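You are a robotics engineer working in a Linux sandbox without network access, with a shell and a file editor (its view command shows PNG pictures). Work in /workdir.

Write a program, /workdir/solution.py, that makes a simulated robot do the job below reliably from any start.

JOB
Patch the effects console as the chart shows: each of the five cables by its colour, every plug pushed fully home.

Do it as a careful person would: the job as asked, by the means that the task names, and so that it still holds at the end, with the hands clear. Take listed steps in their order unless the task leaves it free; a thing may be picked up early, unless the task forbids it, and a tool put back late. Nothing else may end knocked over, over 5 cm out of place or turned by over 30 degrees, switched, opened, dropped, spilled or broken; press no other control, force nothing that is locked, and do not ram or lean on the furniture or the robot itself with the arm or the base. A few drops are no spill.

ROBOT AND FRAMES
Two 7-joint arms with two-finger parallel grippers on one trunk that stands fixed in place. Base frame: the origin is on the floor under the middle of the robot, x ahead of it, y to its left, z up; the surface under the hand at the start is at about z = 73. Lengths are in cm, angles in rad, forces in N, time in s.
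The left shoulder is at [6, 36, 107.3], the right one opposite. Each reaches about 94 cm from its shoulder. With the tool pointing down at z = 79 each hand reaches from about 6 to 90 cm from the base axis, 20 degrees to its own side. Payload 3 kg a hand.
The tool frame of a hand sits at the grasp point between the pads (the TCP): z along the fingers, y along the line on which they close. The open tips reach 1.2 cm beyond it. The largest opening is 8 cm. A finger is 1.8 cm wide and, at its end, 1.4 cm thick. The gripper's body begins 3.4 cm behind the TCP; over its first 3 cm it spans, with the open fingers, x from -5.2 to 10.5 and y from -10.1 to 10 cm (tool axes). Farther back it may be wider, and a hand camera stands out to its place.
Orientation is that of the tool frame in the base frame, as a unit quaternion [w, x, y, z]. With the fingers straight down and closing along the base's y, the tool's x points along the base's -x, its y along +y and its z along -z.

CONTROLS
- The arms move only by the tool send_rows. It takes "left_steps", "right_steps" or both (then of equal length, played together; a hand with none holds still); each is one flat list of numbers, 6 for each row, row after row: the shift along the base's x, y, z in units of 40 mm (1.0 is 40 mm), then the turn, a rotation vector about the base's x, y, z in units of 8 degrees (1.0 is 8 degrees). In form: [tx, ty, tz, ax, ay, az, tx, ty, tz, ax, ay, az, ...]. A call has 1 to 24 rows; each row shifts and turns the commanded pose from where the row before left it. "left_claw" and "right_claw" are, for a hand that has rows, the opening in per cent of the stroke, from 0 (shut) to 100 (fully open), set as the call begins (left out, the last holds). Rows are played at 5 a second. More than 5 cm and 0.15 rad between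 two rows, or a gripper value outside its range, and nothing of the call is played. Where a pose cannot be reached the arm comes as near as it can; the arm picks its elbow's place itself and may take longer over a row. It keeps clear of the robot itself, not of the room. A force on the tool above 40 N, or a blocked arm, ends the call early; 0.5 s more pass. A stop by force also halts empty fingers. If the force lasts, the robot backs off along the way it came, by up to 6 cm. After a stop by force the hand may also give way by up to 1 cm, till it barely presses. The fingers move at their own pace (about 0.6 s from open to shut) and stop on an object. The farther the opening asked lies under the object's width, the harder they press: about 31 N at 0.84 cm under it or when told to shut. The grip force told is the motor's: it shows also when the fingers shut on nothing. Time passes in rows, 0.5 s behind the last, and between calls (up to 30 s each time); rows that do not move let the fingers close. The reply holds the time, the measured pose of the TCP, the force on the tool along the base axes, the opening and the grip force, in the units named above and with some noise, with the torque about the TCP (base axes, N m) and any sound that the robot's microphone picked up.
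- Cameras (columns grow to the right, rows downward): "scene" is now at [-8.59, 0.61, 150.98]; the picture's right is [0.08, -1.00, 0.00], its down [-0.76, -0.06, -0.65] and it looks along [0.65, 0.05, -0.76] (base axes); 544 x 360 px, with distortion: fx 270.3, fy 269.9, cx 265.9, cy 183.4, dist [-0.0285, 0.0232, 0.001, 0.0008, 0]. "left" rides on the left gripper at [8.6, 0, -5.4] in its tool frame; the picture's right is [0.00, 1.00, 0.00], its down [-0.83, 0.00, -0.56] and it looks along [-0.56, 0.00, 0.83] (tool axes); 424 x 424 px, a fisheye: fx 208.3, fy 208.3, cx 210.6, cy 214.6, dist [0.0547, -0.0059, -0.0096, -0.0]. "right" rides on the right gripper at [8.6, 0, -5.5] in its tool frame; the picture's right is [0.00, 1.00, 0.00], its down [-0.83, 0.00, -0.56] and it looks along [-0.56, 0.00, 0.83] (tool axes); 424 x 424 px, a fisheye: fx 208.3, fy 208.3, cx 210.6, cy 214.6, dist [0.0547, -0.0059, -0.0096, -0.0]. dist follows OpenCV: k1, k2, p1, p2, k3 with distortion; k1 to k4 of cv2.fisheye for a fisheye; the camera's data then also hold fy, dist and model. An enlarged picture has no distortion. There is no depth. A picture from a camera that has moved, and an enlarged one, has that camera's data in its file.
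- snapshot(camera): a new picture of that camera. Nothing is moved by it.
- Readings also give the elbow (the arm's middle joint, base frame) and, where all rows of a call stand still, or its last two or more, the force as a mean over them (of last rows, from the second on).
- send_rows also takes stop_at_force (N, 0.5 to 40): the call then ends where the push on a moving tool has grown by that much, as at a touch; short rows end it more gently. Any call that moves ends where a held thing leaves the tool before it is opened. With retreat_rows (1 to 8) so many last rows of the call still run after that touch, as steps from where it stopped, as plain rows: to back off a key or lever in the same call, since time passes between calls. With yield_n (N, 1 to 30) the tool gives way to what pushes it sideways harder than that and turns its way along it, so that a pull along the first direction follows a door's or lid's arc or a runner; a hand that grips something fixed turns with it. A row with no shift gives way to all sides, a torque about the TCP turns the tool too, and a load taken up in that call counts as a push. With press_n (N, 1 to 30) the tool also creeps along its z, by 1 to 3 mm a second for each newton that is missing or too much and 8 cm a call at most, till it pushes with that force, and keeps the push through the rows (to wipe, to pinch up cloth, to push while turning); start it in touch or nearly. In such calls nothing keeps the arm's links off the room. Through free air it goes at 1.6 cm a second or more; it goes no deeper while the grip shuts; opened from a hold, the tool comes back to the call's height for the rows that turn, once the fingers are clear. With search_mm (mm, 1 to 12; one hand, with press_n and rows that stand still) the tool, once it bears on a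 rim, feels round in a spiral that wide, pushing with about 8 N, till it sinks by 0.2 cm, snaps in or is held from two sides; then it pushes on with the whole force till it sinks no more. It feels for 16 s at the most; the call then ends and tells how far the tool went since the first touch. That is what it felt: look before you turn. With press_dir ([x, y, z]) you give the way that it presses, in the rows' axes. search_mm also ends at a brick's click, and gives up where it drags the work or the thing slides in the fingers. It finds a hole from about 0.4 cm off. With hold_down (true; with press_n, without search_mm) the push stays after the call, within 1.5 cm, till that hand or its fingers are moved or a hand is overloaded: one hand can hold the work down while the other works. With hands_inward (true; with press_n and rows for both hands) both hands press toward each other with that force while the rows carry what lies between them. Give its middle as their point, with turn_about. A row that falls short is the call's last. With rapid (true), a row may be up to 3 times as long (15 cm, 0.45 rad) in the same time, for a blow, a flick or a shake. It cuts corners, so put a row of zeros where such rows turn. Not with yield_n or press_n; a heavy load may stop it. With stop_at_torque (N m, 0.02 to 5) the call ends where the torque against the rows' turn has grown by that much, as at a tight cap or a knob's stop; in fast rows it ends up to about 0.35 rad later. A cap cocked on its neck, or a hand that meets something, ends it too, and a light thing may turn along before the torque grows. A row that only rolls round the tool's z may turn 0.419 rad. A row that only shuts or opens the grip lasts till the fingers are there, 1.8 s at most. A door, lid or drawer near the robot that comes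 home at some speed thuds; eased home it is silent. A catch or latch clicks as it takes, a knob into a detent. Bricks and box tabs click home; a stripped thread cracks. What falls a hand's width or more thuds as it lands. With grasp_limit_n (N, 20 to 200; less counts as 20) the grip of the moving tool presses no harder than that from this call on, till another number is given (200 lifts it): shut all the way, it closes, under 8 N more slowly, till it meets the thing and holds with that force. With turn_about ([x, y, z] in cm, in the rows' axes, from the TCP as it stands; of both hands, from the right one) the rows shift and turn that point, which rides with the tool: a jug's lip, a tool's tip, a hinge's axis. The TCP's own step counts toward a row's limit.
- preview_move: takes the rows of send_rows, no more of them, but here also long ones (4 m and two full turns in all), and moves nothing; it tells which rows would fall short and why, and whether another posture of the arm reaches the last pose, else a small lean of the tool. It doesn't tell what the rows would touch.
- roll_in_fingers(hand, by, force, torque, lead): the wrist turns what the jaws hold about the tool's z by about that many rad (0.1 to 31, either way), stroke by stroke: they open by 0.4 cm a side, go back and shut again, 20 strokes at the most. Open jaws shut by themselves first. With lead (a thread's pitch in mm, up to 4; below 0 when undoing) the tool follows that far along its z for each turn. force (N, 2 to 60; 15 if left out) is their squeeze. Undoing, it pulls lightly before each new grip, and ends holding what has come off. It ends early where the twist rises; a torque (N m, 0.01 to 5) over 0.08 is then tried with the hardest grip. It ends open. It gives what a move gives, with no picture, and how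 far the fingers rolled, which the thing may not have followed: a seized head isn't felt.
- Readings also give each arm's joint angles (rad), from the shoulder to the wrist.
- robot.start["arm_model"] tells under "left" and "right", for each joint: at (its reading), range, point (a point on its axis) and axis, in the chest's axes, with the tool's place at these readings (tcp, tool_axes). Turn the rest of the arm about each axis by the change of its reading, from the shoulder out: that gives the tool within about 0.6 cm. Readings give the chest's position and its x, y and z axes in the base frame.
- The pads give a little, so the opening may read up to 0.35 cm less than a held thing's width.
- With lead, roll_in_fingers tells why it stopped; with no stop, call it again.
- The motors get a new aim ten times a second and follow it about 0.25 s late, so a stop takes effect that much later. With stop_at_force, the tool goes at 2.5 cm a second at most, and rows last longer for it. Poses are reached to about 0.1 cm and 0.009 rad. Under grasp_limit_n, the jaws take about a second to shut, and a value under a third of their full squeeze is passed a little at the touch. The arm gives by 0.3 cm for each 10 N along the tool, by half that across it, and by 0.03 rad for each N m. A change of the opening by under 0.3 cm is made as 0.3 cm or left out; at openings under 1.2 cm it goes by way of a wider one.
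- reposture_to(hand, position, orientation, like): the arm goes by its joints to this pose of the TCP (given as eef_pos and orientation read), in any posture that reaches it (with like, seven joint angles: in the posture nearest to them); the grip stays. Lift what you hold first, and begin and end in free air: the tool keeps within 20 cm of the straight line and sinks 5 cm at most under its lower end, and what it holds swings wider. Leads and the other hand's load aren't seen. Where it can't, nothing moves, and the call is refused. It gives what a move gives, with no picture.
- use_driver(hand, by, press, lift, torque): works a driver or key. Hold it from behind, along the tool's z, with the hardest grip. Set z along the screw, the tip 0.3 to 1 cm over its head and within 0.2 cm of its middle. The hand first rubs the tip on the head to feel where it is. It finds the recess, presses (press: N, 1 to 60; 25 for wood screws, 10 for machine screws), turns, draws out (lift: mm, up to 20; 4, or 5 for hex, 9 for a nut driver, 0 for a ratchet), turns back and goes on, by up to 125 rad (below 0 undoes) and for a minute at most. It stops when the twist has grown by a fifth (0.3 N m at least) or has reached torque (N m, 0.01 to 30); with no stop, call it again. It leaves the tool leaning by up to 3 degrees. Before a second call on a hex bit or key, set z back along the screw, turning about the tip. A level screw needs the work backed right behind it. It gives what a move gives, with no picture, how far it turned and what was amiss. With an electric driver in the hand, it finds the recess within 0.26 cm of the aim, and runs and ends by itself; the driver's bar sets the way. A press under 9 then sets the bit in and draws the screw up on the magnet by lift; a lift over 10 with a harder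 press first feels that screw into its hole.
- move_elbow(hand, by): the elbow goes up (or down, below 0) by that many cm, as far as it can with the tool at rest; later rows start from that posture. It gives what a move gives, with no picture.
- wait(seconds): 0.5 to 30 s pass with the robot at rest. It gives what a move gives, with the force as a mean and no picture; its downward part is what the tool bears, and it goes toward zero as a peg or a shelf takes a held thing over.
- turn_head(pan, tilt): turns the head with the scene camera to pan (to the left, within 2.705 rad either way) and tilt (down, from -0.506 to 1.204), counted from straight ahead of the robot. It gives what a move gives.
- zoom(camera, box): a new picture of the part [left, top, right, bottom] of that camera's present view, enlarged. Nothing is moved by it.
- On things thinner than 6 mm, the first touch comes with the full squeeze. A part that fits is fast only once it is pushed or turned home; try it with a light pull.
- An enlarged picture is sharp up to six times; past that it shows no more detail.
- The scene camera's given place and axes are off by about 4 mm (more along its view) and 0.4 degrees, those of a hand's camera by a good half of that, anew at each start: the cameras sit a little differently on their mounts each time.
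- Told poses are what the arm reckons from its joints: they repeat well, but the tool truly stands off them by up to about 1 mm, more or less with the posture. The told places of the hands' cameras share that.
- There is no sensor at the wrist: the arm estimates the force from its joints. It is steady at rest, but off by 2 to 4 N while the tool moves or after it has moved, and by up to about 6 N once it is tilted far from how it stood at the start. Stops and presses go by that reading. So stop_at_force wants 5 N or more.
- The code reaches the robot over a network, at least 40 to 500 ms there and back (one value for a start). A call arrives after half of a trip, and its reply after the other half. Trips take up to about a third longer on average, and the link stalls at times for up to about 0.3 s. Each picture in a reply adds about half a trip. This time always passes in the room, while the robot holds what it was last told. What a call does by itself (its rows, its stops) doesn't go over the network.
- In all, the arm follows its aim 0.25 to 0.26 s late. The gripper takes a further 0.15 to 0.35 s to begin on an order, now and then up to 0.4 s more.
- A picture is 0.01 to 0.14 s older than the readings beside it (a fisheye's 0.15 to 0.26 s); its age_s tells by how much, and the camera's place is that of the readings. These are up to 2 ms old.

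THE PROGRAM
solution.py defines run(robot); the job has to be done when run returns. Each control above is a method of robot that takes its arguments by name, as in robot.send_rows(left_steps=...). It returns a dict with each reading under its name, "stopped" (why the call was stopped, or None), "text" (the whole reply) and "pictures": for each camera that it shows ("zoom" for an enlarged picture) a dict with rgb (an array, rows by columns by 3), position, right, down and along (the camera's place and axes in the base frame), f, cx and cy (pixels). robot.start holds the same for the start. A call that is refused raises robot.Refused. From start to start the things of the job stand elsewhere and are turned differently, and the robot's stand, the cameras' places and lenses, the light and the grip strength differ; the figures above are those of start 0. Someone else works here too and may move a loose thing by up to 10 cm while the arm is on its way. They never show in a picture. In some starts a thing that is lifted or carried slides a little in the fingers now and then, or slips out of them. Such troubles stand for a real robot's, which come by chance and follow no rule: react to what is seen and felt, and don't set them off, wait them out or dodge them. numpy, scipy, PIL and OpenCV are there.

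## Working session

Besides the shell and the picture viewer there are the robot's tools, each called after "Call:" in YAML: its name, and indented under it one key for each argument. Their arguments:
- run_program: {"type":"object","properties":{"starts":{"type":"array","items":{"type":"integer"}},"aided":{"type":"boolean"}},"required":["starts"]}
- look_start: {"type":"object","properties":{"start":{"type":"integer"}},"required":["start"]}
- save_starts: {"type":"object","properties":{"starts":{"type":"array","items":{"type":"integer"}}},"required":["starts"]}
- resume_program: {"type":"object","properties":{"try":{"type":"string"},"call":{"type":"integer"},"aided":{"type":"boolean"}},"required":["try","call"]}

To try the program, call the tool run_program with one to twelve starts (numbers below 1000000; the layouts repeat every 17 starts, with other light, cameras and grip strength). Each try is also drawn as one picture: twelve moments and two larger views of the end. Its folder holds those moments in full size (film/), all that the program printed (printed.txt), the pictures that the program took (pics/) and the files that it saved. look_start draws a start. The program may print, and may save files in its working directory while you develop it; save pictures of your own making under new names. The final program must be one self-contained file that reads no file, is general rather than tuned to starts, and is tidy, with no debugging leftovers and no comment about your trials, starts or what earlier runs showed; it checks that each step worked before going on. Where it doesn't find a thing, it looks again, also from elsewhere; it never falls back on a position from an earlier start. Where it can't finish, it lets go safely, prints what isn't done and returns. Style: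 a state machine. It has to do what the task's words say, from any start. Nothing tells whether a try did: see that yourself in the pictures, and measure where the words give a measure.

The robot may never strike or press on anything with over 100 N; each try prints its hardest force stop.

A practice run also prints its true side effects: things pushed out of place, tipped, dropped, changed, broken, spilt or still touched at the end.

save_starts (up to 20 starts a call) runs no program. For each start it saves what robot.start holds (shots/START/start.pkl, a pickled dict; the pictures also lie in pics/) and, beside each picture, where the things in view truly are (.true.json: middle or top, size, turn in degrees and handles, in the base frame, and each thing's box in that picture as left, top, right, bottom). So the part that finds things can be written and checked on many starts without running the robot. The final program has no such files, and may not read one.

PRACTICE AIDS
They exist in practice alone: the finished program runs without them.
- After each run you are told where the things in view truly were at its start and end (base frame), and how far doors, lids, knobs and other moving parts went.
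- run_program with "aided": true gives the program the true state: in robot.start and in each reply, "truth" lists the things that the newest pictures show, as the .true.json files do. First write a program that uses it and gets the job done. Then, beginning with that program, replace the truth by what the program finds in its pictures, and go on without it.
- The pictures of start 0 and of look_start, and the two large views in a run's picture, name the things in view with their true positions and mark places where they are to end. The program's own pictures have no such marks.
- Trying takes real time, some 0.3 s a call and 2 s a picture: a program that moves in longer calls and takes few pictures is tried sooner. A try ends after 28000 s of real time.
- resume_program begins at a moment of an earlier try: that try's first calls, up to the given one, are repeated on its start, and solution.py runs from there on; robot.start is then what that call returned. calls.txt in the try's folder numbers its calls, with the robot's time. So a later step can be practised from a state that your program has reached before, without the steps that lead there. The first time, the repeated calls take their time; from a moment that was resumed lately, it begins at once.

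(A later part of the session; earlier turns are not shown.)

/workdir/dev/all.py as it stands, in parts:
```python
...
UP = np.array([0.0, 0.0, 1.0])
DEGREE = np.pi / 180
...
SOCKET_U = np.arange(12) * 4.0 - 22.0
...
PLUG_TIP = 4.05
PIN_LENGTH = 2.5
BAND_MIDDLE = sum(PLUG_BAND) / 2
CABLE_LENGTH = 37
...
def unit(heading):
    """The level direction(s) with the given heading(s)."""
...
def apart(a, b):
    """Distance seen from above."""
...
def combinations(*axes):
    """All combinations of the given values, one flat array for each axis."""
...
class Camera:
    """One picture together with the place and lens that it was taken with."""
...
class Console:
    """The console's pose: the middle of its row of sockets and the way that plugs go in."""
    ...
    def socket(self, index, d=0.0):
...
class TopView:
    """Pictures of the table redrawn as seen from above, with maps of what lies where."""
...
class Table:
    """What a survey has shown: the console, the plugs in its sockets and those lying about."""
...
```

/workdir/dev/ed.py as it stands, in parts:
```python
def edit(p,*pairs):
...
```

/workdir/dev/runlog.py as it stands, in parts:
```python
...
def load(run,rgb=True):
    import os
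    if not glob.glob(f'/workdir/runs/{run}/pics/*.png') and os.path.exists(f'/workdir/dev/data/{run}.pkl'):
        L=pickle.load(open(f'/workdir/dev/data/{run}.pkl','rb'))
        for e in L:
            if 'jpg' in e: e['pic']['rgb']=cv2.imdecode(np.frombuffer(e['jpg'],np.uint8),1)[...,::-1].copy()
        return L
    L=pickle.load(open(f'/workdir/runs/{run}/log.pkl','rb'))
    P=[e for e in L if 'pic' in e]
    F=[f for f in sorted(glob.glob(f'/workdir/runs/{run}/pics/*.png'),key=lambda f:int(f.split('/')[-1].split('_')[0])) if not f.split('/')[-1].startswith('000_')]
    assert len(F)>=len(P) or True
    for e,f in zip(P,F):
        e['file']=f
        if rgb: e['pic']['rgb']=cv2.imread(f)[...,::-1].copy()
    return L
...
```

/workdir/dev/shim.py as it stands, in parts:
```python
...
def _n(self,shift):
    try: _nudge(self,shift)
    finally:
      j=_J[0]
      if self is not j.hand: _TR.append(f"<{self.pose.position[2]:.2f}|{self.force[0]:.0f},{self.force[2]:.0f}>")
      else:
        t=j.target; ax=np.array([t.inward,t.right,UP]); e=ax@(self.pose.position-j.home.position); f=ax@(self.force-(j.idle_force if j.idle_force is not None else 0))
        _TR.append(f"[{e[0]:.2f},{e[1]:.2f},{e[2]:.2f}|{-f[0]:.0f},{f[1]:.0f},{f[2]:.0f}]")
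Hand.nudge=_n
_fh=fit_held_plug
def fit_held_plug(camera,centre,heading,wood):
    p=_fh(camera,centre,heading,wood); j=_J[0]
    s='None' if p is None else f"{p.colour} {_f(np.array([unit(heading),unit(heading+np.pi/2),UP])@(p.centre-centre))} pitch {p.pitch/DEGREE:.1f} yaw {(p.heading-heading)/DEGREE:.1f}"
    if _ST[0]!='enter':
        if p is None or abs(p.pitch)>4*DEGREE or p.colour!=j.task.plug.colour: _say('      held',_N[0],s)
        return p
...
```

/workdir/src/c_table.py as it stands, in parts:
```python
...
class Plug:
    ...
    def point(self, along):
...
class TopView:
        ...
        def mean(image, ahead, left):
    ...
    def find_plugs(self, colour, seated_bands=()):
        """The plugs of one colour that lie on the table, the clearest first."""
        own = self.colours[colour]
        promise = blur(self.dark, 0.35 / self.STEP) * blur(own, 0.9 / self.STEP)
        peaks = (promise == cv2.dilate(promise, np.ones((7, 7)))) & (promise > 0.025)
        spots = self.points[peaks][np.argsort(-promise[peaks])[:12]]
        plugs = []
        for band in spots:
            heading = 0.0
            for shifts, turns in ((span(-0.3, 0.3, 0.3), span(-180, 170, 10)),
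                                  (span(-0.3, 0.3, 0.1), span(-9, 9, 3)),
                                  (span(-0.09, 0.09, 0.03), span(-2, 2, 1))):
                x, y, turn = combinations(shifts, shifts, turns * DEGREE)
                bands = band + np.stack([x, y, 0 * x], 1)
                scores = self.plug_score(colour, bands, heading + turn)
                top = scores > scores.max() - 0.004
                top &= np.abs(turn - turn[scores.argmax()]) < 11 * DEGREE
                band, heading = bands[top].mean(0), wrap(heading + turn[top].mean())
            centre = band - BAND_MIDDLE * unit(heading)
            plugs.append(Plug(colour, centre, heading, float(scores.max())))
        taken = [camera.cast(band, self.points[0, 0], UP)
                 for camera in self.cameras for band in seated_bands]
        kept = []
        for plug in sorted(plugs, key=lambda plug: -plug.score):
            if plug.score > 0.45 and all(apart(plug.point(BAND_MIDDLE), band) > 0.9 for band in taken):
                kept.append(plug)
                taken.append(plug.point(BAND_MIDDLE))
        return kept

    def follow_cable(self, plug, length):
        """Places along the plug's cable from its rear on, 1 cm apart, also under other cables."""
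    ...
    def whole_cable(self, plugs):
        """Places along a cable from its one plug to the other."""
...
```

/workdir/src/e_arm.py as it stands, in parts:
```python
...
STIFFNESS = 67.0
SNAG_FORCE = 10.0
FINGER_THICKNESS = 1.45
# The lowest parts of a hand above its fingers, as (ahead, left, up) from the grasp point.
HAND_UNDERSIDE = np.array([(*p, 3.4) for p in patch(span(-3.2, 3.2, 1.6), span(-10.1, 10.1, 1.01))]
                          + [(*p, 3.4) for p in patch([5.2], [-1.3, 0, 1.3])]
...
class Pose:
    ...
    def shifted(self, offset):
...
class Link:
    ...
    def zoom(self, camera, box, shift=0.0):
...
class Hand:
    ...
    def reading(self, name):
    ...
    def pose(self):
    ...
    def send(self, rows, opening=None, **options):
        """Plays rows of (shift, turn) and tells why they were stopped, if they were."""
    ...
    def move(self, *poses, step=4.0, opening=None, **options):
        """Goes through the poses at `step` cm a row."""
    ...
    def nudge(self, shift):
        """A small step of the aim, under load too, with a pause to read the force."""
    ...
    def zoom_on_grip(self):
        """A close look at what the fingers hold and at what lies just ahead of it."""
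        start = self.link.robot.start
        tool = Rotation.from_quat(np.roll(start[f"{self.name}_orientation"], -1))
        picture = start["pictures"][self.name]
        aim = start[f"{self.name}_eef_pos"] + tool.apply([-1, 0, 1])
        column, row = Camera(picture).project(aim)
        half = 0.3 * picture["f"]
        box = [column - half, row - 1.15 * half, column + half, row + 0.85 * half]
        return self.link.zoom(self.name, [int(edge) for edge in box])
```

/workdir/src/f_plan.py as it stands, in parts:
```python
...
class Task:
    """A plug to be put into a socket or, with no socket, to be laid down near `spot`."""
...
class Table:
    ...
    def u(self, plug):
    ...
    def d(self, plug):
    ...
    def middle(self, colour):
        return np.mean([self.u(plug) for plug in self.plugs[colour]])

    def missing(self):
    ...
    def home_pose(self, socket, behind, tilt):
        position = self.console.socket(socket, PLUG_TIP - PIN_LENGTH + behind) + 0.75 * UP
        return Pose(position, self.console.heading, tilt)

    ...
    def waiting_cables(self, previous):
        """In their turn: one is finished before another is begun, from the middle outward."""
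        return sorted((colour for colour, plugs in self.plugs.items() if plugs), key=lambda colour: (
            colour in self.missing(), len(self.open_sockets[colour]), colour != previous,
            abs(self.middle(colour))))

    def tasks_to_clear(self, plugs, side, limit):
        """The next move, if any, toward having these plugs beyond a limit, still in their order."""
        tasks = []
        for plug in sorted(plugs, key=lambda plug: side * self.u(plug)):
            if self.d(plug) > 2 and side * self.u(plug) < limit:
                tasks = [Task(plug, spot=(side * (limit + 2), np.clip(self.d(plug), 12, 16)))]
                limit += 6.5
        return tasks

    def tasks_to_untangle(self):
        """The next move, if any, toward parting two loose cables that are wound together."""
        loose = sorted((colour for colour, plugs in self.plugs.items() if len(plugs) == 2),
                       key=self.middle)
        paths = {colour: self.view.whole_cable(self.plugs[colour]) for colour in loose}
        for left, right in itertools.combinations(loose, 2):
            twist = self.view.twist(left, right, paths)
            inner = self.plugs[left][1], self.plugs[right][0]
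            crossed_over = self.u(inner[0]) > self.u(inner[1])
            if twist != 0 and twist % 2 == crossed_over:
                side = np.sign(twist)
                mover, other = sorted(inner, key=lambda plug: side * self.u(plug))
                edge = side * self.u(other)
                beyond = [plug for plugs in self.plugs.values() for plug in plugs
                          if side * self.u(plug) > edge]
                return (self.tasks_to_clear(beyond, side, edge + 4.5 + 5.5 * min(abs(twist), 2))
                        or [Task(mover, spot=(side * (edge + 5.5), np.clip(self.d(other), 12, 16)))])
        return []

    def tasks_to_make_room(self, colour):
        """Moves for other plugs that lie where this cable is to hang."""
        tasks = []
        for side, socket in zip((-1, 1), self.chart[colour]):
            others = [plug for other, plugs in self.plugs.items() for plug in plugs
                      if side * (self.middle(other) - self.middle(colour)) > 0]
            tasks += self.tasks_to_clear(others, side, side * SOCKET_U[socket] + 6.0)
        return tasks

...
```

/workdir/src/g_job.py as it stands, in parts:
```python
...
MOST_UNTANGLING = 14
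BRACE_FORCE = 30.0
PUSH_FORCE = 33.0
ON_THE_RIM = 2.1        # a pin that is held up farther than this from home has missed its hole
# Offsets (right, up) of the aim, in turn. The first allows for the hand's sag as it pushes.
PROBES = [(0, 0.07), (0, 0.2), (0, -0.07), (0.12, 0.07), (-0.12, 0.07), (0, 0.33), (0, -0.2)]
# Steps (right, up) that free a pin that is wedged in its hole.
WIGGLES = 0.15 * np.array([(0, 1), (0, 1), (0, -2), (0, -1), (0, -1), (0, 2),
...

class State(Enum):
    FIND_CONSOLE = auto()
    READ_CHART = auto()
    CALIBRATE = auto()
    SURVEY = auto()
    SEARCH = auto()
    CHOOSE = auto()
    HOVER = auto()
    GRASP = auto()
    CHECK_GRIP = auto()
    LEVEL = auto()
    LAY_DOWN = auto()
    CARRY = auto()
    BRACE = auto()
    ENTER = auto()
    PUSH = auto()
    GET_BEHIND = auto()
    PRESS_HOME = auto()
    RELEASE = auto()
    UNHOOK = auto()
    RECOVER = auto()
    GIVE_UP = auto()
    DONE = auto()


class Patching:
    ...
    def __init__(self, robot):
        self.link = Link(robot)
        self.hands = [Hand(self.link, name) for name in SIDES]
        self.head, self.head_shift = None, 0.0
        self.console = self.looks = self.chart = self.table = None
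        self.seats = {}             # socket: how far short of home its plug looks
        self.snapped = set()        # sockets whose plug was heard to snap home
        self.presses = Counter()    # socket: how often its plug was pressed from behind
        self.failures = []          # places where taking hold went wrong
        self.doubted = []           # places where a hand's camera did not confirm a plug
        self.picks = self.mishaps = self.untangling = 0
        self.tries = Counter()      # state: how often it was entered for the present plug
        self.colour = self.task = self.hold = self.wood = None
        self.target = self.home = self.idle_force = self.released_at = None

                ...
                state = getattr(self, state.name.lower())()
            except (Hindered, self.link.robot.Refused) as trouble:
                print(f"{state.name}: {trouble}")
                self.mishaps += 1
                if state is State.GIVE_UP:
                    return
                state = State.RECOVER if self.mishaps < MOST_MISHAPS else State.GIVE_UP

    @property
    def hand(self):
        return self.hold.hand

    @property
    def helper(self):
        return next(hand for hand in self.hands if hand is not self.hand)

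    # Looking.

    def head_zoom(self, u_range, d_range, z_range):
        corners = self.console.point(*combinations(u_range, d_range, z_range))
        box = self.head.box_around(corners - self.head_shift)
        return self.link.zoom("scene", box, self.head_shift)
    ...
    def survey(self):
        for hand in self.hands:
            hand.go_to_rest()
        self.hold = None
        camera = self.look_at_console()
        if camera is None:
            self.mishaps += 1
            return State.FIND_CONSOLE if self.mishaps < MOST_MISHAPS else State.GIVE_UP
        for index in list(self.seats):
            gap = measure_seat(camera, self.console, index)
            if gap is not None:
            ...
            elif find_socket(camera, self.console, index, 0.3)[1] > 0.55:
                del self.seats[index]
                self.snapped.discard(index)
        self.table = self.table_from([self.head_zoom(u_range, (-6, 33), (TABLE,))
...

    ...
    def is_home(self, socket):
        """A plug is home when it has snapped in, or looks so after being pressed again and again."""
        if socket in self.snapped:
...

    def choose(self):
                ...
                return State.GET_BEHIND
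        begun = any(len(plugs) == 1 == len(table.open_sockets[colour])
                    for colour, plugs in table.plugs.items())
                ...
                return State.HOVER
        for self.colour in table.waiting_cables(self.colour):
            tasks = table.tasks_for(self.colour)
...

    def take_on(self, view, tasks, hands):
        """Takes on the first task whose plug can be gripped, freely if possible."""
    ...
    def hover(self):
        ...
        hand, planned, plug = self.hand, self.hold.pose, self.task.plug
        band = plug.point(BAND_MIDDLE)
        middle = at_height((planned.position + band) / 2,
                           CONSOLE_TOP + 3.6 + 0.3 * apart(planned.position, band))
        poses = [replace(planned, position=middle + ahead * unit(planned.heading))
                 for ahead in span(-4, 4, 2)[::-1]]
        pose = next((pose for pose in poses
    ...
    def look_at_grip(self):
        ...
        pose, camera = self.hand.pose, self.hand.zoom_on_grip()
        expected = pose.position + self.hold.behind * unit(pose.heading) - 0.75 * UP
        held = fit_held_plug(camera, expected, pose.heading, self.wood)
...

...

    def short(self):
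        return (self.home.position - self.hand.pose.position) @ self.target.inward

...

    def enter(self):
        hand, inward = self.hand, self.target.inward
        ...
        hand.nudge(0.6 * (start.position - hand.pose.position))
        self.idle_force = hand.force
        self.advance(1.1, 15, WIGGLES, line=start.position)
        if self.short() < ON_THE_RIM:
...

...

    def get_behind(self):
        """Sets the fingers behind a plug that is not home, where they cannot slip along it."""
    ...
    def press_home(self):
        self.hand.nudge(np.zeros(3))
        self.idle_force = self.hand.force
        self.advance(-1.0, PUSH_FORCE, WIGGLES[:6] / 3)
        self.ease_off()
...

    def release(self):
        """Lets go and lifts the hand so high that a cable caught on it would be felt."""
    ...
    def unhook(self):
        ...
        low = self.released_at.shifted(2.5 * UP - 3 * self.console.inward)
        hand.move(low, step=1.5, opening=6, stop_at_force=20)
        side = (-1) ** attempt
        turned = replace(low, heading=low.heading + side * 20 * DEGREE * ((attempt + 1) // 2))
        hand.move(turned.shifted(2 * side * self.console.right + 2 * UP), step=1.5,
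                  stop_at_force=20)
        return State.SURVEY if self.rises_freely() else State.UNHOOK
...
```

```bash
cd /workdir; mkdir -p dev/old/v3; cp src/* dev/old/v3/; cp dev/shim.py dev/old/v3/; cat dev/ed.py; cat > /tmp/e1.py <<'EOF'
import sys; sys.path.insert(0,'/workdir/dev')
from ed import edit
edit('/workdir/src/e_arm.py',[
('''SNAG_FORCE = 10.0
''','''SNAG_FORCE = 10.0
PLUG_BELOW = 0.75       # how far a held plug's axis lies below the grasp point
ON_THE_RIM = 2.1        # a pin that is held up farther than this from home has missed its hole
'''),
('''    @property
    def width(self):''','''    @property
    def twist(self):
        return self.reading("ft_torque")[2]

    @property
    def width(self):'''),
('''        return self.link.zoom(self.name, [int(edge) for edge in box])

''','''        return self.link.zoom(self.name, [int(edge) for edge in box])


class Insertion:
    """Pushes a plug into its socket by feel.

    The pin has hardly any play, and a few newtons from the side wedge it. So the hand gives way
    to such forces, and rocks the plug when it gets stiff.
    """

    def __init__(self, hand, console, home, line=None):
        self.hand, self.inward, self.right = hand, console.inward, console.right
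        self.home, self.line = home, line
        self.idle_force, self.idle_twist, self.snaps = hand.force, hand.twist, hand.link.snaps
        self.yaw = 0.0

    @property
    def snapped(self):
        return self.hand.link.snaps > self.snaps

    @property
    def short(self):
        return (self.home.position - self.hand.pose.position) @ self.inward

    @property
    def force(self):
        return self.hand.force - self.idle_force

    @property
    def push(self):
        return -self.force @ self.inward

    def advance(self, until, most_force):
        """Goes on to the snap or till that far short of home, unless the pin meets the rim."""
        progress, stalled = self.short, 0
        for count in range(55):
            push, short = self.push, self.short
            if self.snapped or short < until or (push > 9 and short > ON_THE_RIM):
                return
            if short < progress - 0.12:
                progress, stalled = short, 0
            rows = [np.zeros(6)]
            if push > 15:
                stalled += 1
                rows = self.rocking(min(0.1 + 0.12 * stalled, 0.45), 1.1 * count)
            forward = (0.25 if push < 7 and short > 1 else 0.14 if push < 16
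                       else 0.1 if push < most_force + min(0.2 * stalled, 4) else 0.0)
            rows[0] += self.steering() + np.r_[forward * self.inward, 0, 0, 0]
            self.play(rows)

    def steering(self):
        """Keeps to the line that leads to the hole, and gives way once the pin is in it."""
        if self.line is not None and self.push < 4 and self.short > 1.9:
            offset = 0.4 * (self.line - self.hand.pose.position)
            return np.r_[offset - (offset @ self.inward) * self.inward, 0, 0, 0]
        right, up = np.clip([self.force @ self.right, self.force[2]], -6, 6) * [0.028, 0.04]
        twist = np.clip(self.hand.twist - self.idle_twist, -0.3, 0.3)
        turn = np.clip(self.yaw + 2 * DEGREE * twist, -2 * DEGREE, 2 * DEGREE) - self.yaw
        self.yaw += turn
        return np.r_[right * self.right + up * UP, turn * UP]

    def rocking(self, size, angle):
        """Rows that move the aim to four sides, roll the plug both ways and end where they began."""
        aims = [np.zeros(6)]
        for share, way, roll in ((1, 0, 3.5), (1, 180, 3.5), (0.8, 90, -3.5), (0.8, 270, -3.5)):
            way, roll = angle + way * DEGREE, roll * DEGREE
            offset = size * share * (0.7 * np.cos(way) * self.right + np.sin(way) * UP)
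            aims.append(np.r_[offset + roll * PLUG_BELOW * self.right, roll * self.inward])
        return list(np.diff([*aims, np.zeros(6)], axis=0))

    def play(self, rows):
        """A stop by force only takes the load off, so the next step can follow on from it."""
        self.hand.send([*rows, np.zeros(6), np.zeros(6)])

    def ease_off(self):
        for _ in range(4):
            if np.linalg.norm(self.force) > 5:
                self.play([np.r_[self.force / 36, 0, 0, 0]])

'''),
])
edit('/workdir/src/f_plan.py',[
('''        position = self.console.socket(socket, PLUG_TIP - PIN_LENGTH + behind) + 0.75 * UP
''','''        position = self.console.socket(socket, PLUG_TIP - PIN_LENGTH + behind) + PLUG_BELOW * UP
'''),
('''        return np.mean([self.u(plug) for plug in self.plugs[colour]])
''','''        seated = [SOCKET_U[index] for index in self.chart[colour] if index in self.seats]
        return np.mean(seated + [self.u(plug) for plug in self.plugs[colour]])
'''),
(('''        return sorted((colour for colour, plugs in self.plugs.items() if plugs), key''','''    def tasks_to_clear('''),
'''        return sorted((colour for colour, plugs in self.plugs.items() if plugs),
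                      key=lambda colour: (colour in self.missing(), len(self.open_sockets[colour]),
                                          colour != previous, abs(self.middle(colour))))

'''),
(('''    def tasks_to_untangle(self):''','''    def tasks_to_make_room('''),
'''    def path(self, colour):
        """Places along as much of a cable as lies on the table, from left to right."""
        plugs = self.plugs[colour]
        if len(plugs) == 2:
            return self.view.whole_cable(plugs)
        path = self.view.follow_cable(plugs[0], CABLE_LENGTH // 2)
        return path if self.u(plugs[0]) < self.middle(colour) else path[::-1]

    def tasks_to_untangle(self):
        """The next move, if any, toward parting two cables that are wound together."""
        loose = sorted((colour for colour, plugs in self.plugs.items()
                        if plugs and colour not in self.missing()), key=self.middle)
        paths = {colour: self.path(colour) for colour in loose}
        for left, right in itertools.combinations(loose, 2):
            inner = self.plugs[left][-1], self.plugs[right][0]
            if self.u(inner[0]) < self.middle(left) or self.u(inner[1]) > self.middle(right):
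                continue
            twist = self.view.twist(left, right, paths)
            if twist != 0 and twist % 2 == (self.u(inner[0]) > self.u(inner[1])):
                side = np.sign(twist)
                mover, other = sorted(inner, key=lambda plug: side * self.u(plug))
                edge = side * self.u(other)
                beyond = [plug for plugs in self.plugs.values() for plug in plugs
                          if side * self.u(plug) > edge]
                spot = (side * (edge + 5.5), np.clip(self.d(other), 12, 16))
                return (self.tasks_to_clear(beyond, side, edge + 4.5 + 5.5 * min(abs(twist), 2))
                        or [Task(mover, spot=spot)])
        return []

'''),
])
edit('/workdir/src/c_table.py',[
('''            if plug.score > 0.45 and all(apart(plug.point(BAND_MIDDLE), band) > 0.9 for band in taken):
                kept.append(plug)
                taken.append(plug.point(BAND_MIDDLE))
''','''            band = plug.point(BAND_MIDDLE)
            if plug.score > 0.45 and all(apart(band, other) > 0.9 for other in taken):
                kept.append(plug)
                taken.append(band)
''')])
edit('/workdir/src/g_job.py',[
(('''PUSH_FORCE = 33.0''','''# Offsets (right, up) of the aim'''),'''PUSH_FORCE = 23.0       # a little less than makes a plug slide in the fingers
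PRESS_FORCE = 28.0
'''),
(('''# Steps (right, up) that free''','''

class State(Enum):'''),''),
('''self.target = self.home = self.idle_force = self.released_at = None''','''self.target = self.home = self.insertion = self.released_at = None'''),
('''> 0.55:
                del self.seats''','''> 0.5:
                del self.seats'''),
('''        """A plug is home when it has snapped in, or looks so after being pressed again and again."""''',
 '''        """A plug is home when it has snapped in, or looks so after repeated pressing."""'''),
(('''        begun = any(''','''        for self.colour in table.waiting'''),
'''        if self.untangling < MOST_UNTANGLING:
            if self.take_on(table.view, table.tasks_to_untangle(), self.hands):
                self.untangling += 1
                return State.HOVER
'''),
('''unit(pose.heading) - 0.75 * UP''','''unit(pose.heading) - PLUG_BELOW * UP'''),
(('''    def short(self):''','''    def enter(self):'''),''),
(('''        self.idle_force = hand.force
        self.advance(1.1, 15''','''    def get_behind(self):'''),
'''        self.insertion = Insertion(hand, self.target, self.home, line=start.position)
        self.insertion.advance(ON_THE_RIM - 0.2, PUSH_FORCE)
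        if self.insertion.short < ON_THE_RIM:
            self.seats[self.task.socket] = self.insertion.short
            return State.PUSH
        self.insertion.ease_off()
        hand.nudge(-(PIN_LENGTH + 0.5 - self.insertion.short) * inward)
        return State.ENTER

    def push(self, force=PUSH_FORCE):
        self.insertion.advance(-0.8, force)
        self.insertion.ease_off()
        if self.insertion.snapped:
            self.snapped.add(self.task.socket)
            self.seats[self.task.socket] = 0.0
        return State.RELEASE

'''),
(('''        self.idle_force = self.hand.force
        self.advance(-1.0''','''    def release(self):'''),
'''        self.insertion = Insertion(self.hand, self.target, self.home.shifted(0.2 * self.target.inward))
        return self.push(PRESS_FORCE)

'''),
('''        hand.move(low, step=1.5, opening=6, stop_at_force=20)
''','''        hand.move(low, step=1.5, stop_at_force=20)
'''),
('''2 * UP), step=1.5,
                  stop_at_force=20)''','''2 * UP), step=1.5,
                  opening=6, stop_at_force=20)'''),
])
EOF
python /tmp/e1.py; sed -n '/def enter/,/def release/p' src/g_job.py
```

```text
def edit(p,*pairs):
    s=open(p).read()
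    for a,b in pairs:
        if isinstance(a,tuple):
            i=s.index(a[0]); j=s.index(a[1],i); s=s[:i]+b+s[j:]
        else:
            assert s.count(a)==1,(p,a,s.count(a)); s=s.replace(a,b)
    open(p,'w').write(s)
    def enter(self):
        hand, inward = self.hand, self.target.inward
        if self.tries[State.ENTER] > len(PROBES):
            self.failures.append(self.hold.pose.position)
            return State.LAY_DOWN
        hand.move(self.home.shifted(-(PIN_LENGTH + 1.5) * inward), step=1.0,
                  stop_at_force=SNAG_FORCE)
        if not self.aim(close=True):
            return State.LEVEL
        right, up = PROBES[self.tries[State.ENTER] - 1]
        start = self.home.shifted(right * self.target.right + up * UP - (PIN_LENGTH + 0.5) * inward)
        hand.move(start, step=0.3)
        hand.nudge(0.6 * (start.position - hand.pose.position))
        self.idle_force = hand.force
        self.advance(1.1, 15, WIGGLES, line=start.position)
        if self.short() < ON_THE_RIM:
            self.seats.setdefault(self.task.socket, self.short())
            return State.PUSH
        self.ease_off()
        hand.nudge(-(PIN_LENGTH + 0.5 - self.short()) * inward)
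        return State.ENTER

    def push(self):
        self.advance(1.1, 23, WIGGLES)
        self.advance(-0.6, PUSH_FORCE, WIGGLES[:6] / 3)
        self.ease_off()
        return State.RELEASE

    def get_behind(self):
        """Sets the fingers behind a plug that is not home, where they cannot slip along it."""
        socket = self.task.socket
        self.presses[socket] += 1
        self.snapped.discard(socket)
        hands = sorted(self.hands, key=lambda hand: hand.side * (SOCKET_U[socket] + 4))
        poses = [self.table.home_pose(socket, GRIP_BEHIND + 1, tilt) for tilt in TILTS]
        self.hold = next((Grasp(hand, pose, 2.3, GRIP_BEHIND + 1)
                          for pose in poses for hand in hands if hand.reaches(pose)), None)
        if self.hold is None:
            return State.CHOOSE
        hand, pose = self.hand, self.hold.pose
        above = pose.shifted(5 * UP - 2 * self.console.inward)
        hand.move(above.shifted(8 * UP), above, opening=self.hold.opening)
        gap = measure_seat(self.measure_console(), self.target, socket)
        gap, inward = self.seats[socket] if gap is None else gap, self.target.inward
        pose = pose.shifted(self.target.socket(socket) - self.console.socket(socket) - 0.2 * UP)
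        place = pose.shifted(-gap * inward)
        hand.move(place.shifted(4 * UP), place.shifted(2.4 * UP), step=1.5)
        if hand.feel_toward(place, 8) > 0.4:
            return State.RELEASE
        hand.set_opening(0)
        if hand.width < 1.0:
            del self.seats[socket]
            return State.RELEASE
        hand.set_opening(2.0)
        self.home = pose.shifted((PLUG_REAR + self.hold.behind - 0.9) * inward)
        hand.move(self.home.shifted(-(gap + 0.6) * inward), step=0.8)
        hand.set_opening(0.6)
        return State.BRACE

    def press_home(self):
        self.hand.nudge(np.zeros(3))
        self.idle_force = self.hand.force
        self.advance(-1.0, PUSH_FORCE, WIGGLES[:6] / 3)
        self.ease_off()
        return State.RELEASE

    def release(self):Traceback (most recent call last):
  File "/tmp/e1.py", line 3, in <module>
    edit('/workdir/src/e_arm.py',[
    ~~~~^^^^^^^^^^^^^^^^^^^^^^^^^^
    ('''SNAG_FORCE = 10.0
    ^^^^^^^^^^^^^^^^^^^^^
    ...<92 lines>...
    '''),
    ^^^^^
    ])
    ^^
  File "/workdir/dev/ed.py", line 3, in edit
    for a,b in pairs:
        ^^^
ValueError: too many values to unpack (expected 2)
```

```bash
cd /workdir; python - <<'EOF'
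s=open('/tmp/e1.py').read()
s=s.replace("from ed import edit","from ed import edit as _e\ndef edit(p,l): _e(p,*l)")
open('/tmp/e1.py','w').write(s)
EOF
python /tmp/e1.py; cat > /tmp/e2.py <<'EOF'
import sys; sys.path.insert(0,'/workdir/dev')
from ed import edit
edit('/workdir/src/e_arm.py',
('''            if self.snapped or short < until or (push > 9 and short > ON_THE_RIM):
''','''            if self.snapped or short < until or (push > 9 and self.outside):
'''),
('''    @property
    def force(self):
        return self.hand.force - self.idle_force
''','''    @property
    def outside(self):
        return self.line is not None and self.short > ON_THE_RIM

    @property
    def force(self):
        return self.hand.force - self.idle_force
'''),
('''        if self.line is not None and self.push < 4 and self.short > 1.9:
''','''        if self.outside and self.push < 4:
'''),
('''        """Rows that move the aim to four sides, roll the plug both ways and end where they began."""''',
'''        """Rows that swing the aim to four sides, roll it both ways and end where they began."""'''),
('''    to such forces, and rocks the plug when it gets stiff.
''','''    to such forces, and rocks the plug when it gets stiff. A plug that is not in its hole yet is
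    led along the line through the place `line`.
'''),
)
edit('/workdir/src/g_job.py',
(('''        self.insertion.advance(ON_THE_RIM - 0.2''','''    def get_behind(self):'''),
'''        self.insertion.advance(ON_THE_RIM - 0.2, PUSH_FORCE)
        return State.BACK_OFF if self.insertion.outside else State.PUSH

    def back_off(self):
        self.insertion.ease_off()
        self.hand.nudge((self.insertion.short - PIN_LENGTH - 0.5) * self.target.inward)
        return State.ENTER

    def push(self):
        insertion, socket = self.insertion, self.task.socket
        insertion.advance(-0.8, PRESS_FORCE if self.task.plug is None else PUSH_FORCE)
        if insertion.outside:
            return State.BACK_OFF
        self.seats[socket] = max(insertion.short, 0.0)
        insertion.ease_off()
        if insertion.snapped:
            self.snapped.add(socket)
        return State.RELEASE

'''),
('''self.hold.behind - 0.9) * inward)
        hand.move(self.home.shifted(-(gap + 0.6) * inward), step=0.8)''','''self.hold.behind - 0.7) * inward)
        hand.move(self.home.shifted(-(gap + 0.8) * inward), step=0.8)'''),
('''self.home.shifted(0.2 * self.target.inward))
        return self.push(PRESS_FORCE)''','''self.home)
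        return State.PUSH'''),
('''    PUSH = auto()
''','''    BACK_OFF = auto()
    PUSH = auto()
'''),
)
edit('/workdir/dev/shim.py',
(('''      else:
        t=j.target''','''Hand.nudge=_n'''),''),
('''Hand.nudge=_n
''','''Hand.nudge=_n
_play=Insertion.play
def _p(self,rows):
    _play(self,rows); ax=np.array([self.inward,self.right,UP]); e=ax@(self.hand.pose.position-self.home.position); f=ax@self.force
    _TR.append(f"[{e[0]:.2f},{e[1]:.2f},{e[2]:.2f}|{-f[0]:.0f},{f[1]:.0f},{f[2]:.0f}]"+'*'*(len(rows)>1))
Insertion.play=_p
'''))
EOF
python /tmp/e2.py; bash dev/build.sh; python -m pyflakes dev/all.py 2>/dev/null; awk 'length>100{print FILENAME":"FNR}' src/*; cat dev/ins.sh dev/peaks.py dev/brief.sh; sed -n '/def brace/,/def get_behind/p' src/g_job.py
```

```text
1815 solution.py
#!/bin/bash
# ins.sh RUN: the insertions that did not snap at once, in short
cd /workdir; python - "$@" <<'PY'
import sys,re
L=open(f'runs/{sys.argv[1]}/notes.txt').read().split('\n'); full=len(sys.argv)>2
def short(l):
    T=re.findall(r'\[([-0-9.]+),([-0-9.]+),([-0-9.]+)\|([-0-9]+),([-0-9]+),([-0-9]+)\]',l)
    return ' '.join(f"{a}/{d}" if not full else f"[{a},{b},{c}|{d},{e},{f}]" for a,b,c,d,e,f in T)
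last=''
for i,l in enumerate(L):
    if 'hover -> GRASP' in l: last=l.split('GRASP')[1][:34]
    m=re.match(r'(\d+-\d+) t\d+ (enter|push|press_home|get_behind) -> (\w+)',l)
    if m and m[2] in('push','press_home'):
        snap=any('snap' in x for x in L[i-2:i])
        if not snap or m[2]=='press_home':
            if m[2]=='push':
                e=[x for x in L[i-4:i] if 'enter ->' in x]
                print(last,'\n   enter',short(e[-1]) if e else '')
            print('  ',m[1],m[2],'SNAP' if snap else '',short(l))
PY
import sys,re,glob
for run in sys.argv[1:]:
    L=open(f'/workdir/runs/{run}/notes.txt').read().split('\n'); out=[]; last=''
    for i,l in enumerate(L):
        m=re.search(r'hover -> GRASP (\w+) u\S+ -> (\d+) (\w+)',l)
        if m: last=f"{m[2]}{m[3][0].upper()}"
        m=re.match(r'(\d+-\d+) t\d+ (push) -> (\w+)',l)
        if m:
            T=[tuple(map(float,t)) for t in re.findall(r'\[([-0-9.]+),([-0-9.]+),([-0-9.]+)\|([-0-9]+),([-0-9]+),([-0-9]+)\]',l)][:-1]
            snap=any('snap' in x for x in L[i-2:i])
            if T: out.append((int(last[:-1]),f"{last}:{max(t[3] for t in T):.0f}/{T[-1][3]:.0f}"+('' if snap else 'X')))
    print(run,' '.join(s for _,s in sorted(out)))
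#!/bin/bash
# brief.sh RUN [from [to]]: only the notable lines
cd /workdir; python dev/notes.py "$@" | sed -e 's/con \[[^]]*\] [-0-9.]* seats//' | grep -vE "check_grip -> CARRY|^ *held [0-9]+ [a-z]+ .*hex|brace -> ENTER|carry -> BRACE|heard [0-9]+ snap|enter -> PUSH|grasp -> (LAY|CHECK)|lay_down -> REL|push -> REL|find_console -> READ|read_chart -> CAL" | sed -E 's/,0\.[0-9]+\)/)/g; s/ [0-9]+:-?0\.0[0-9]//g; s/ tilt 10//; s/ open 2.9//; s/ behind 1.3//; s/the force on the tool changed by as much as was asked.*\] \[/guard [/' | cut -c1-170
    def brace(self):
        """The other hand holds the console down, for a plug takes enough force to shove it."""
        helper, inward = self.helper, self.console.inward
        for pose in self.table.plan_braces(helper, self.task.socket):
            near = pose.shifted(1.2 * UP - 3 * inward)
            helper.move(near.shifted(12 * UP - 4 * inward), near.shifted(1.5 * UP), opening=0)
            helper.move(near, step=1.0)
            if (helper.feel_toward(pose.shifted(0.7 * UP), 8) < 0.3
                    and helper.feel_toward(pose.shifted(0.15 * UP), 8) < 0.3):
                if any(helper.bear_down(BRACE_FORCE, inward) for _ in range(2)):
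                    break
            helper.move(near, step=1.0)
        return State.PRESS_HOME if self.task.plug is None else State.ENTER

    def unbrace(self):
        helper = self.helper
        if helper.pose.position[2] < CONSOLE_TOP + 4:
            helper.send([np.r_[0.4 * UP, 0, 0, 0]] * 5)
        helper.go_to_rest()

    def enter(self):
        hand, inward = self.hand, self.target.inward
        if self.tries[State.ENTER] > len(PROBES):
            self.failures.append(self.hold.pose.position)
            return State.LAY_DOWN
        hand.move(self.home.shifted(-(PIN_LENGTH + 1.5) * inward), step=1.0,
                  stop_at_force=SNAG_FORCE)
        if not self.aim(close=True):
            return State.LEVEL
        right, up = PROBES[self.tries[State.ENTER] - 1]
        start = self.home.shifted(right * self.target.right + up * UP - (PIN_LENGTH + 0.5) * inward)
        hand.move(start, step=0.3)
        hand.nudge(0.6 * (start.position - hand.pose.position))
        self.insertion = Insertion(hand, self.target, self.home, line=start.position)
        self.insertion.advance(ON_THE_RIM - 0.2, PUSH_FORCE)
        return State.BACK_OFF if self.insertion.outside else State.PUSH

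    def back_off(self):
        self.insertion.ease_off()
        self.hand.nudge((self.insertion.short - PIN_LENGTH - 0.5) * self.target.inward)
        return State.ENTER

    def push(self):
        insertion, socket = self.insertion, self.task.socket
        insertion.advance(-0.8, PRESS_FORCE if self.task.plug is None else PUSH_FORCE)
        if insertion.outside:
            return State.BACK_OFF
        self.seats[socket] = max(insertion.short, 0.0)
        insertion.ease_off()
        if insertion.snapped:
            self.snapped.add(socket)
        return State.RELEASE

    def get_behind(self):
```

```bash
cd /workdir; nproc; cat dev/runlog.py | head -30; cat > dev/t30.py <<'EOF'
"""untangle decisions on all logged surveys"""
import sys; sys.path.insert(0,'dev')
from all import *
import runlog
from multiprocessing import Pool
def one(run):
    L=runlog.load(run); out=[]; last=None
    for i,e in enumerate(L):
        if e['state']!='table' or len(e['seats'])%2==0: continue
        if sorted(e['seats'])==last: continue
        last=sorted(e['seats']) if len(e['seats'])>7 else None
        con=Console(*e['console']); cams=[Camera(x['pic'],e['shift']) for x in [x for x in L[:i] if x['state']=='survey'][-2:]]
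        t=Table(TopView(cams,con,(-56,56),(-12,38)),e['chart'],e['seats'])
        k=t.tasks_to_untangle()
        out.append(f"{e['n']}:"+(f"{k[0].plug.colour} {t.u(k[0].plug):.0f}->{np.round(k[0].spot)}" if k else '-'))
    return run+' '+' '.join(out)
if __name__=='__main__':
    with Pool(2) as p:
        for r in p.imap(one,sys.argv[1:]): print(r,flush=True)
EOF
OMP_NUM_THREADS=1 python dev/t30.py $(cd runs; ls -d 022_* 021_* 020_* 2>/dev/null)
```

```text
2
import pickle,glob,cv2,numpy as np,sys
def load(run,rgb=True):
    import os
    if not glob.glob(f'/workdir/runs/{run}/pics/*.png') and os.path.exists(f'/workdir/dev/data/{run}.pkl'):
        L=pickle.load(open(f'/workdir/dev/data/{run}.pkl','rb'))
        for e in L:
            if 'jpg' in e: e['pic']['rgb']=cv2.imdecode(np.frombuffer(e['jpg'],np.uint8),1)[...,::-1].copy()
        return L
    L=pickle.load(open(f'/workdir/runs/{run}/log.pkl','rb'))
    P=[e for e in L if 'pic' in e]
    F=[f for f in sorted(glob.glob(f'/workdir/runs/{run}/pics/*.png'),key=lambda f:int(f.split('/')[-1].split('_')[0])) if not f.split('/')[-1].startswith('000_')]
    assert len(F)>=len(P) or True
    for e,f in zip(P,F):
        e['file']=f
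        if rgb: e['pic']['rgb']=cv2.imread(f)[...,::-1].copy()
    return L
def pics(run,rgb=True): return {e['n']:e for e in load(run,rgb) if 'file' in e}
if __name__=='__main__':
    # runlog.py run cols cell n n n ...  -> /tmp/m.png
    P=pics(sys.argv[1]); cols=int(sys.argv[2]); cell=int(sys.argv[3]); ims=[]
    for n in sys.argv[4:]:
        n=min(P,key=lambda k:abs(k-int(n))); i=P[n]['pic']['rgb'][...,::-1].copy(); s=cell/max(i.shape[:2])
        i=cv2.resize(i,None,fx=s,fy=s,interpolation=cv2.INTER_AREA if s<1 else cv2.INTER_CUBIC)
        cv2.putText(i,f"{n} {P[n]['state']}",(3,14),0,0.5,(0,255,255),1); ims.append(i)
    rows=[ims[k:k+cols] for k in range(0,len(ims),cols)]; out=[]
    for r in rows:
        H=max(i.shape[0] for i in r); o=np.zeros((H,cols*cell,3),np.uint8)
        for k,i in enumerate(r): o[:i.shape[0],k*cell:k*cell+i.shape[1]]=i[:,:cell]
        out.append(o)
    cv2.imwrite('/tmp/m.png',np.vstack(out))multiprocessing.pool.RemoteTraceback: 
"""
Traceback (most recent call last):
  File "/workdir/dev/t30.py", line 7, in one
    L=runlog.load(run); out=[]; last=None
  File "/workdir/dev/runlog.py", line 9, in load
    L=pickle.load(open(f'/workdir/runs/{run}/log.pkl','rb'))
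                  ~~~~^^^^^^^^^^^^^^^^^^^^^^^^^^^^^^^^^^^^^
FileNotFoundError: [Errno 2] No such file or directory: '/workdir/runs/020_start2/log.pkl'
"""

The above exception was the direct cause of the following exception:

Traceback (most recent call last):
  File "/workdir/dev/t30.py", line 19, in <module>
    for r in p.imap(one,sys.argv[1:]): print(r,flush=True)
             ~~~~~~^^^^^^^^^^^^^^^^^^
FileNotFoundError: [Errno 2] No such file or directory: '/workdir/runs/020_start2/log.pkl'
```

```bash
cd /workdir; ls dev/data | tr '\n' ' '; OMP_NUM_THREADS=1 python dev/t30.py $(cd runs; ls -d 022_*)
```

```text
021_start0.pkl 021_start1.pkl 021_start10.pkl 021_start12.pkl 021_start13.pkl 021_start14.pkl 021_start15.pkl 021_start16.pkl 021_start27.pkl 021_start3.pkl 021_start4.pkl 021_start6.pkl 022_start0.pkl 022_start10.pkl 022_start14.pkl 022_start3.pkl 022_start40.pkl 022_start43.pkl 022_start50.pkl 022_start8.pkl 022_start0 143:- 300:- 418:- 529:- 653:-
022_start10 136:- 295:- 437:- 497:- 555:- 613:- 673:- 981:- 1123:-
022_start14 254:- 638:- 696:- 806:- 922:- 1057:-
022_start3 187:red -8->[-19.  15.] 203:red 2->[-9. 14.] 593:- 719:- 844:- 860:- 993:-
022_start40 106:- 264:- 512:- 528:- 642:- 793:-
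022_start43 136:- 281:- 583:- 699:- 828:-
022_start50 148:- 283:- 404:- 550:- 671:-
022_start8 134:- 283:- 424:- 486:- 547:- 609:- 669:- 788:- 928:-
```

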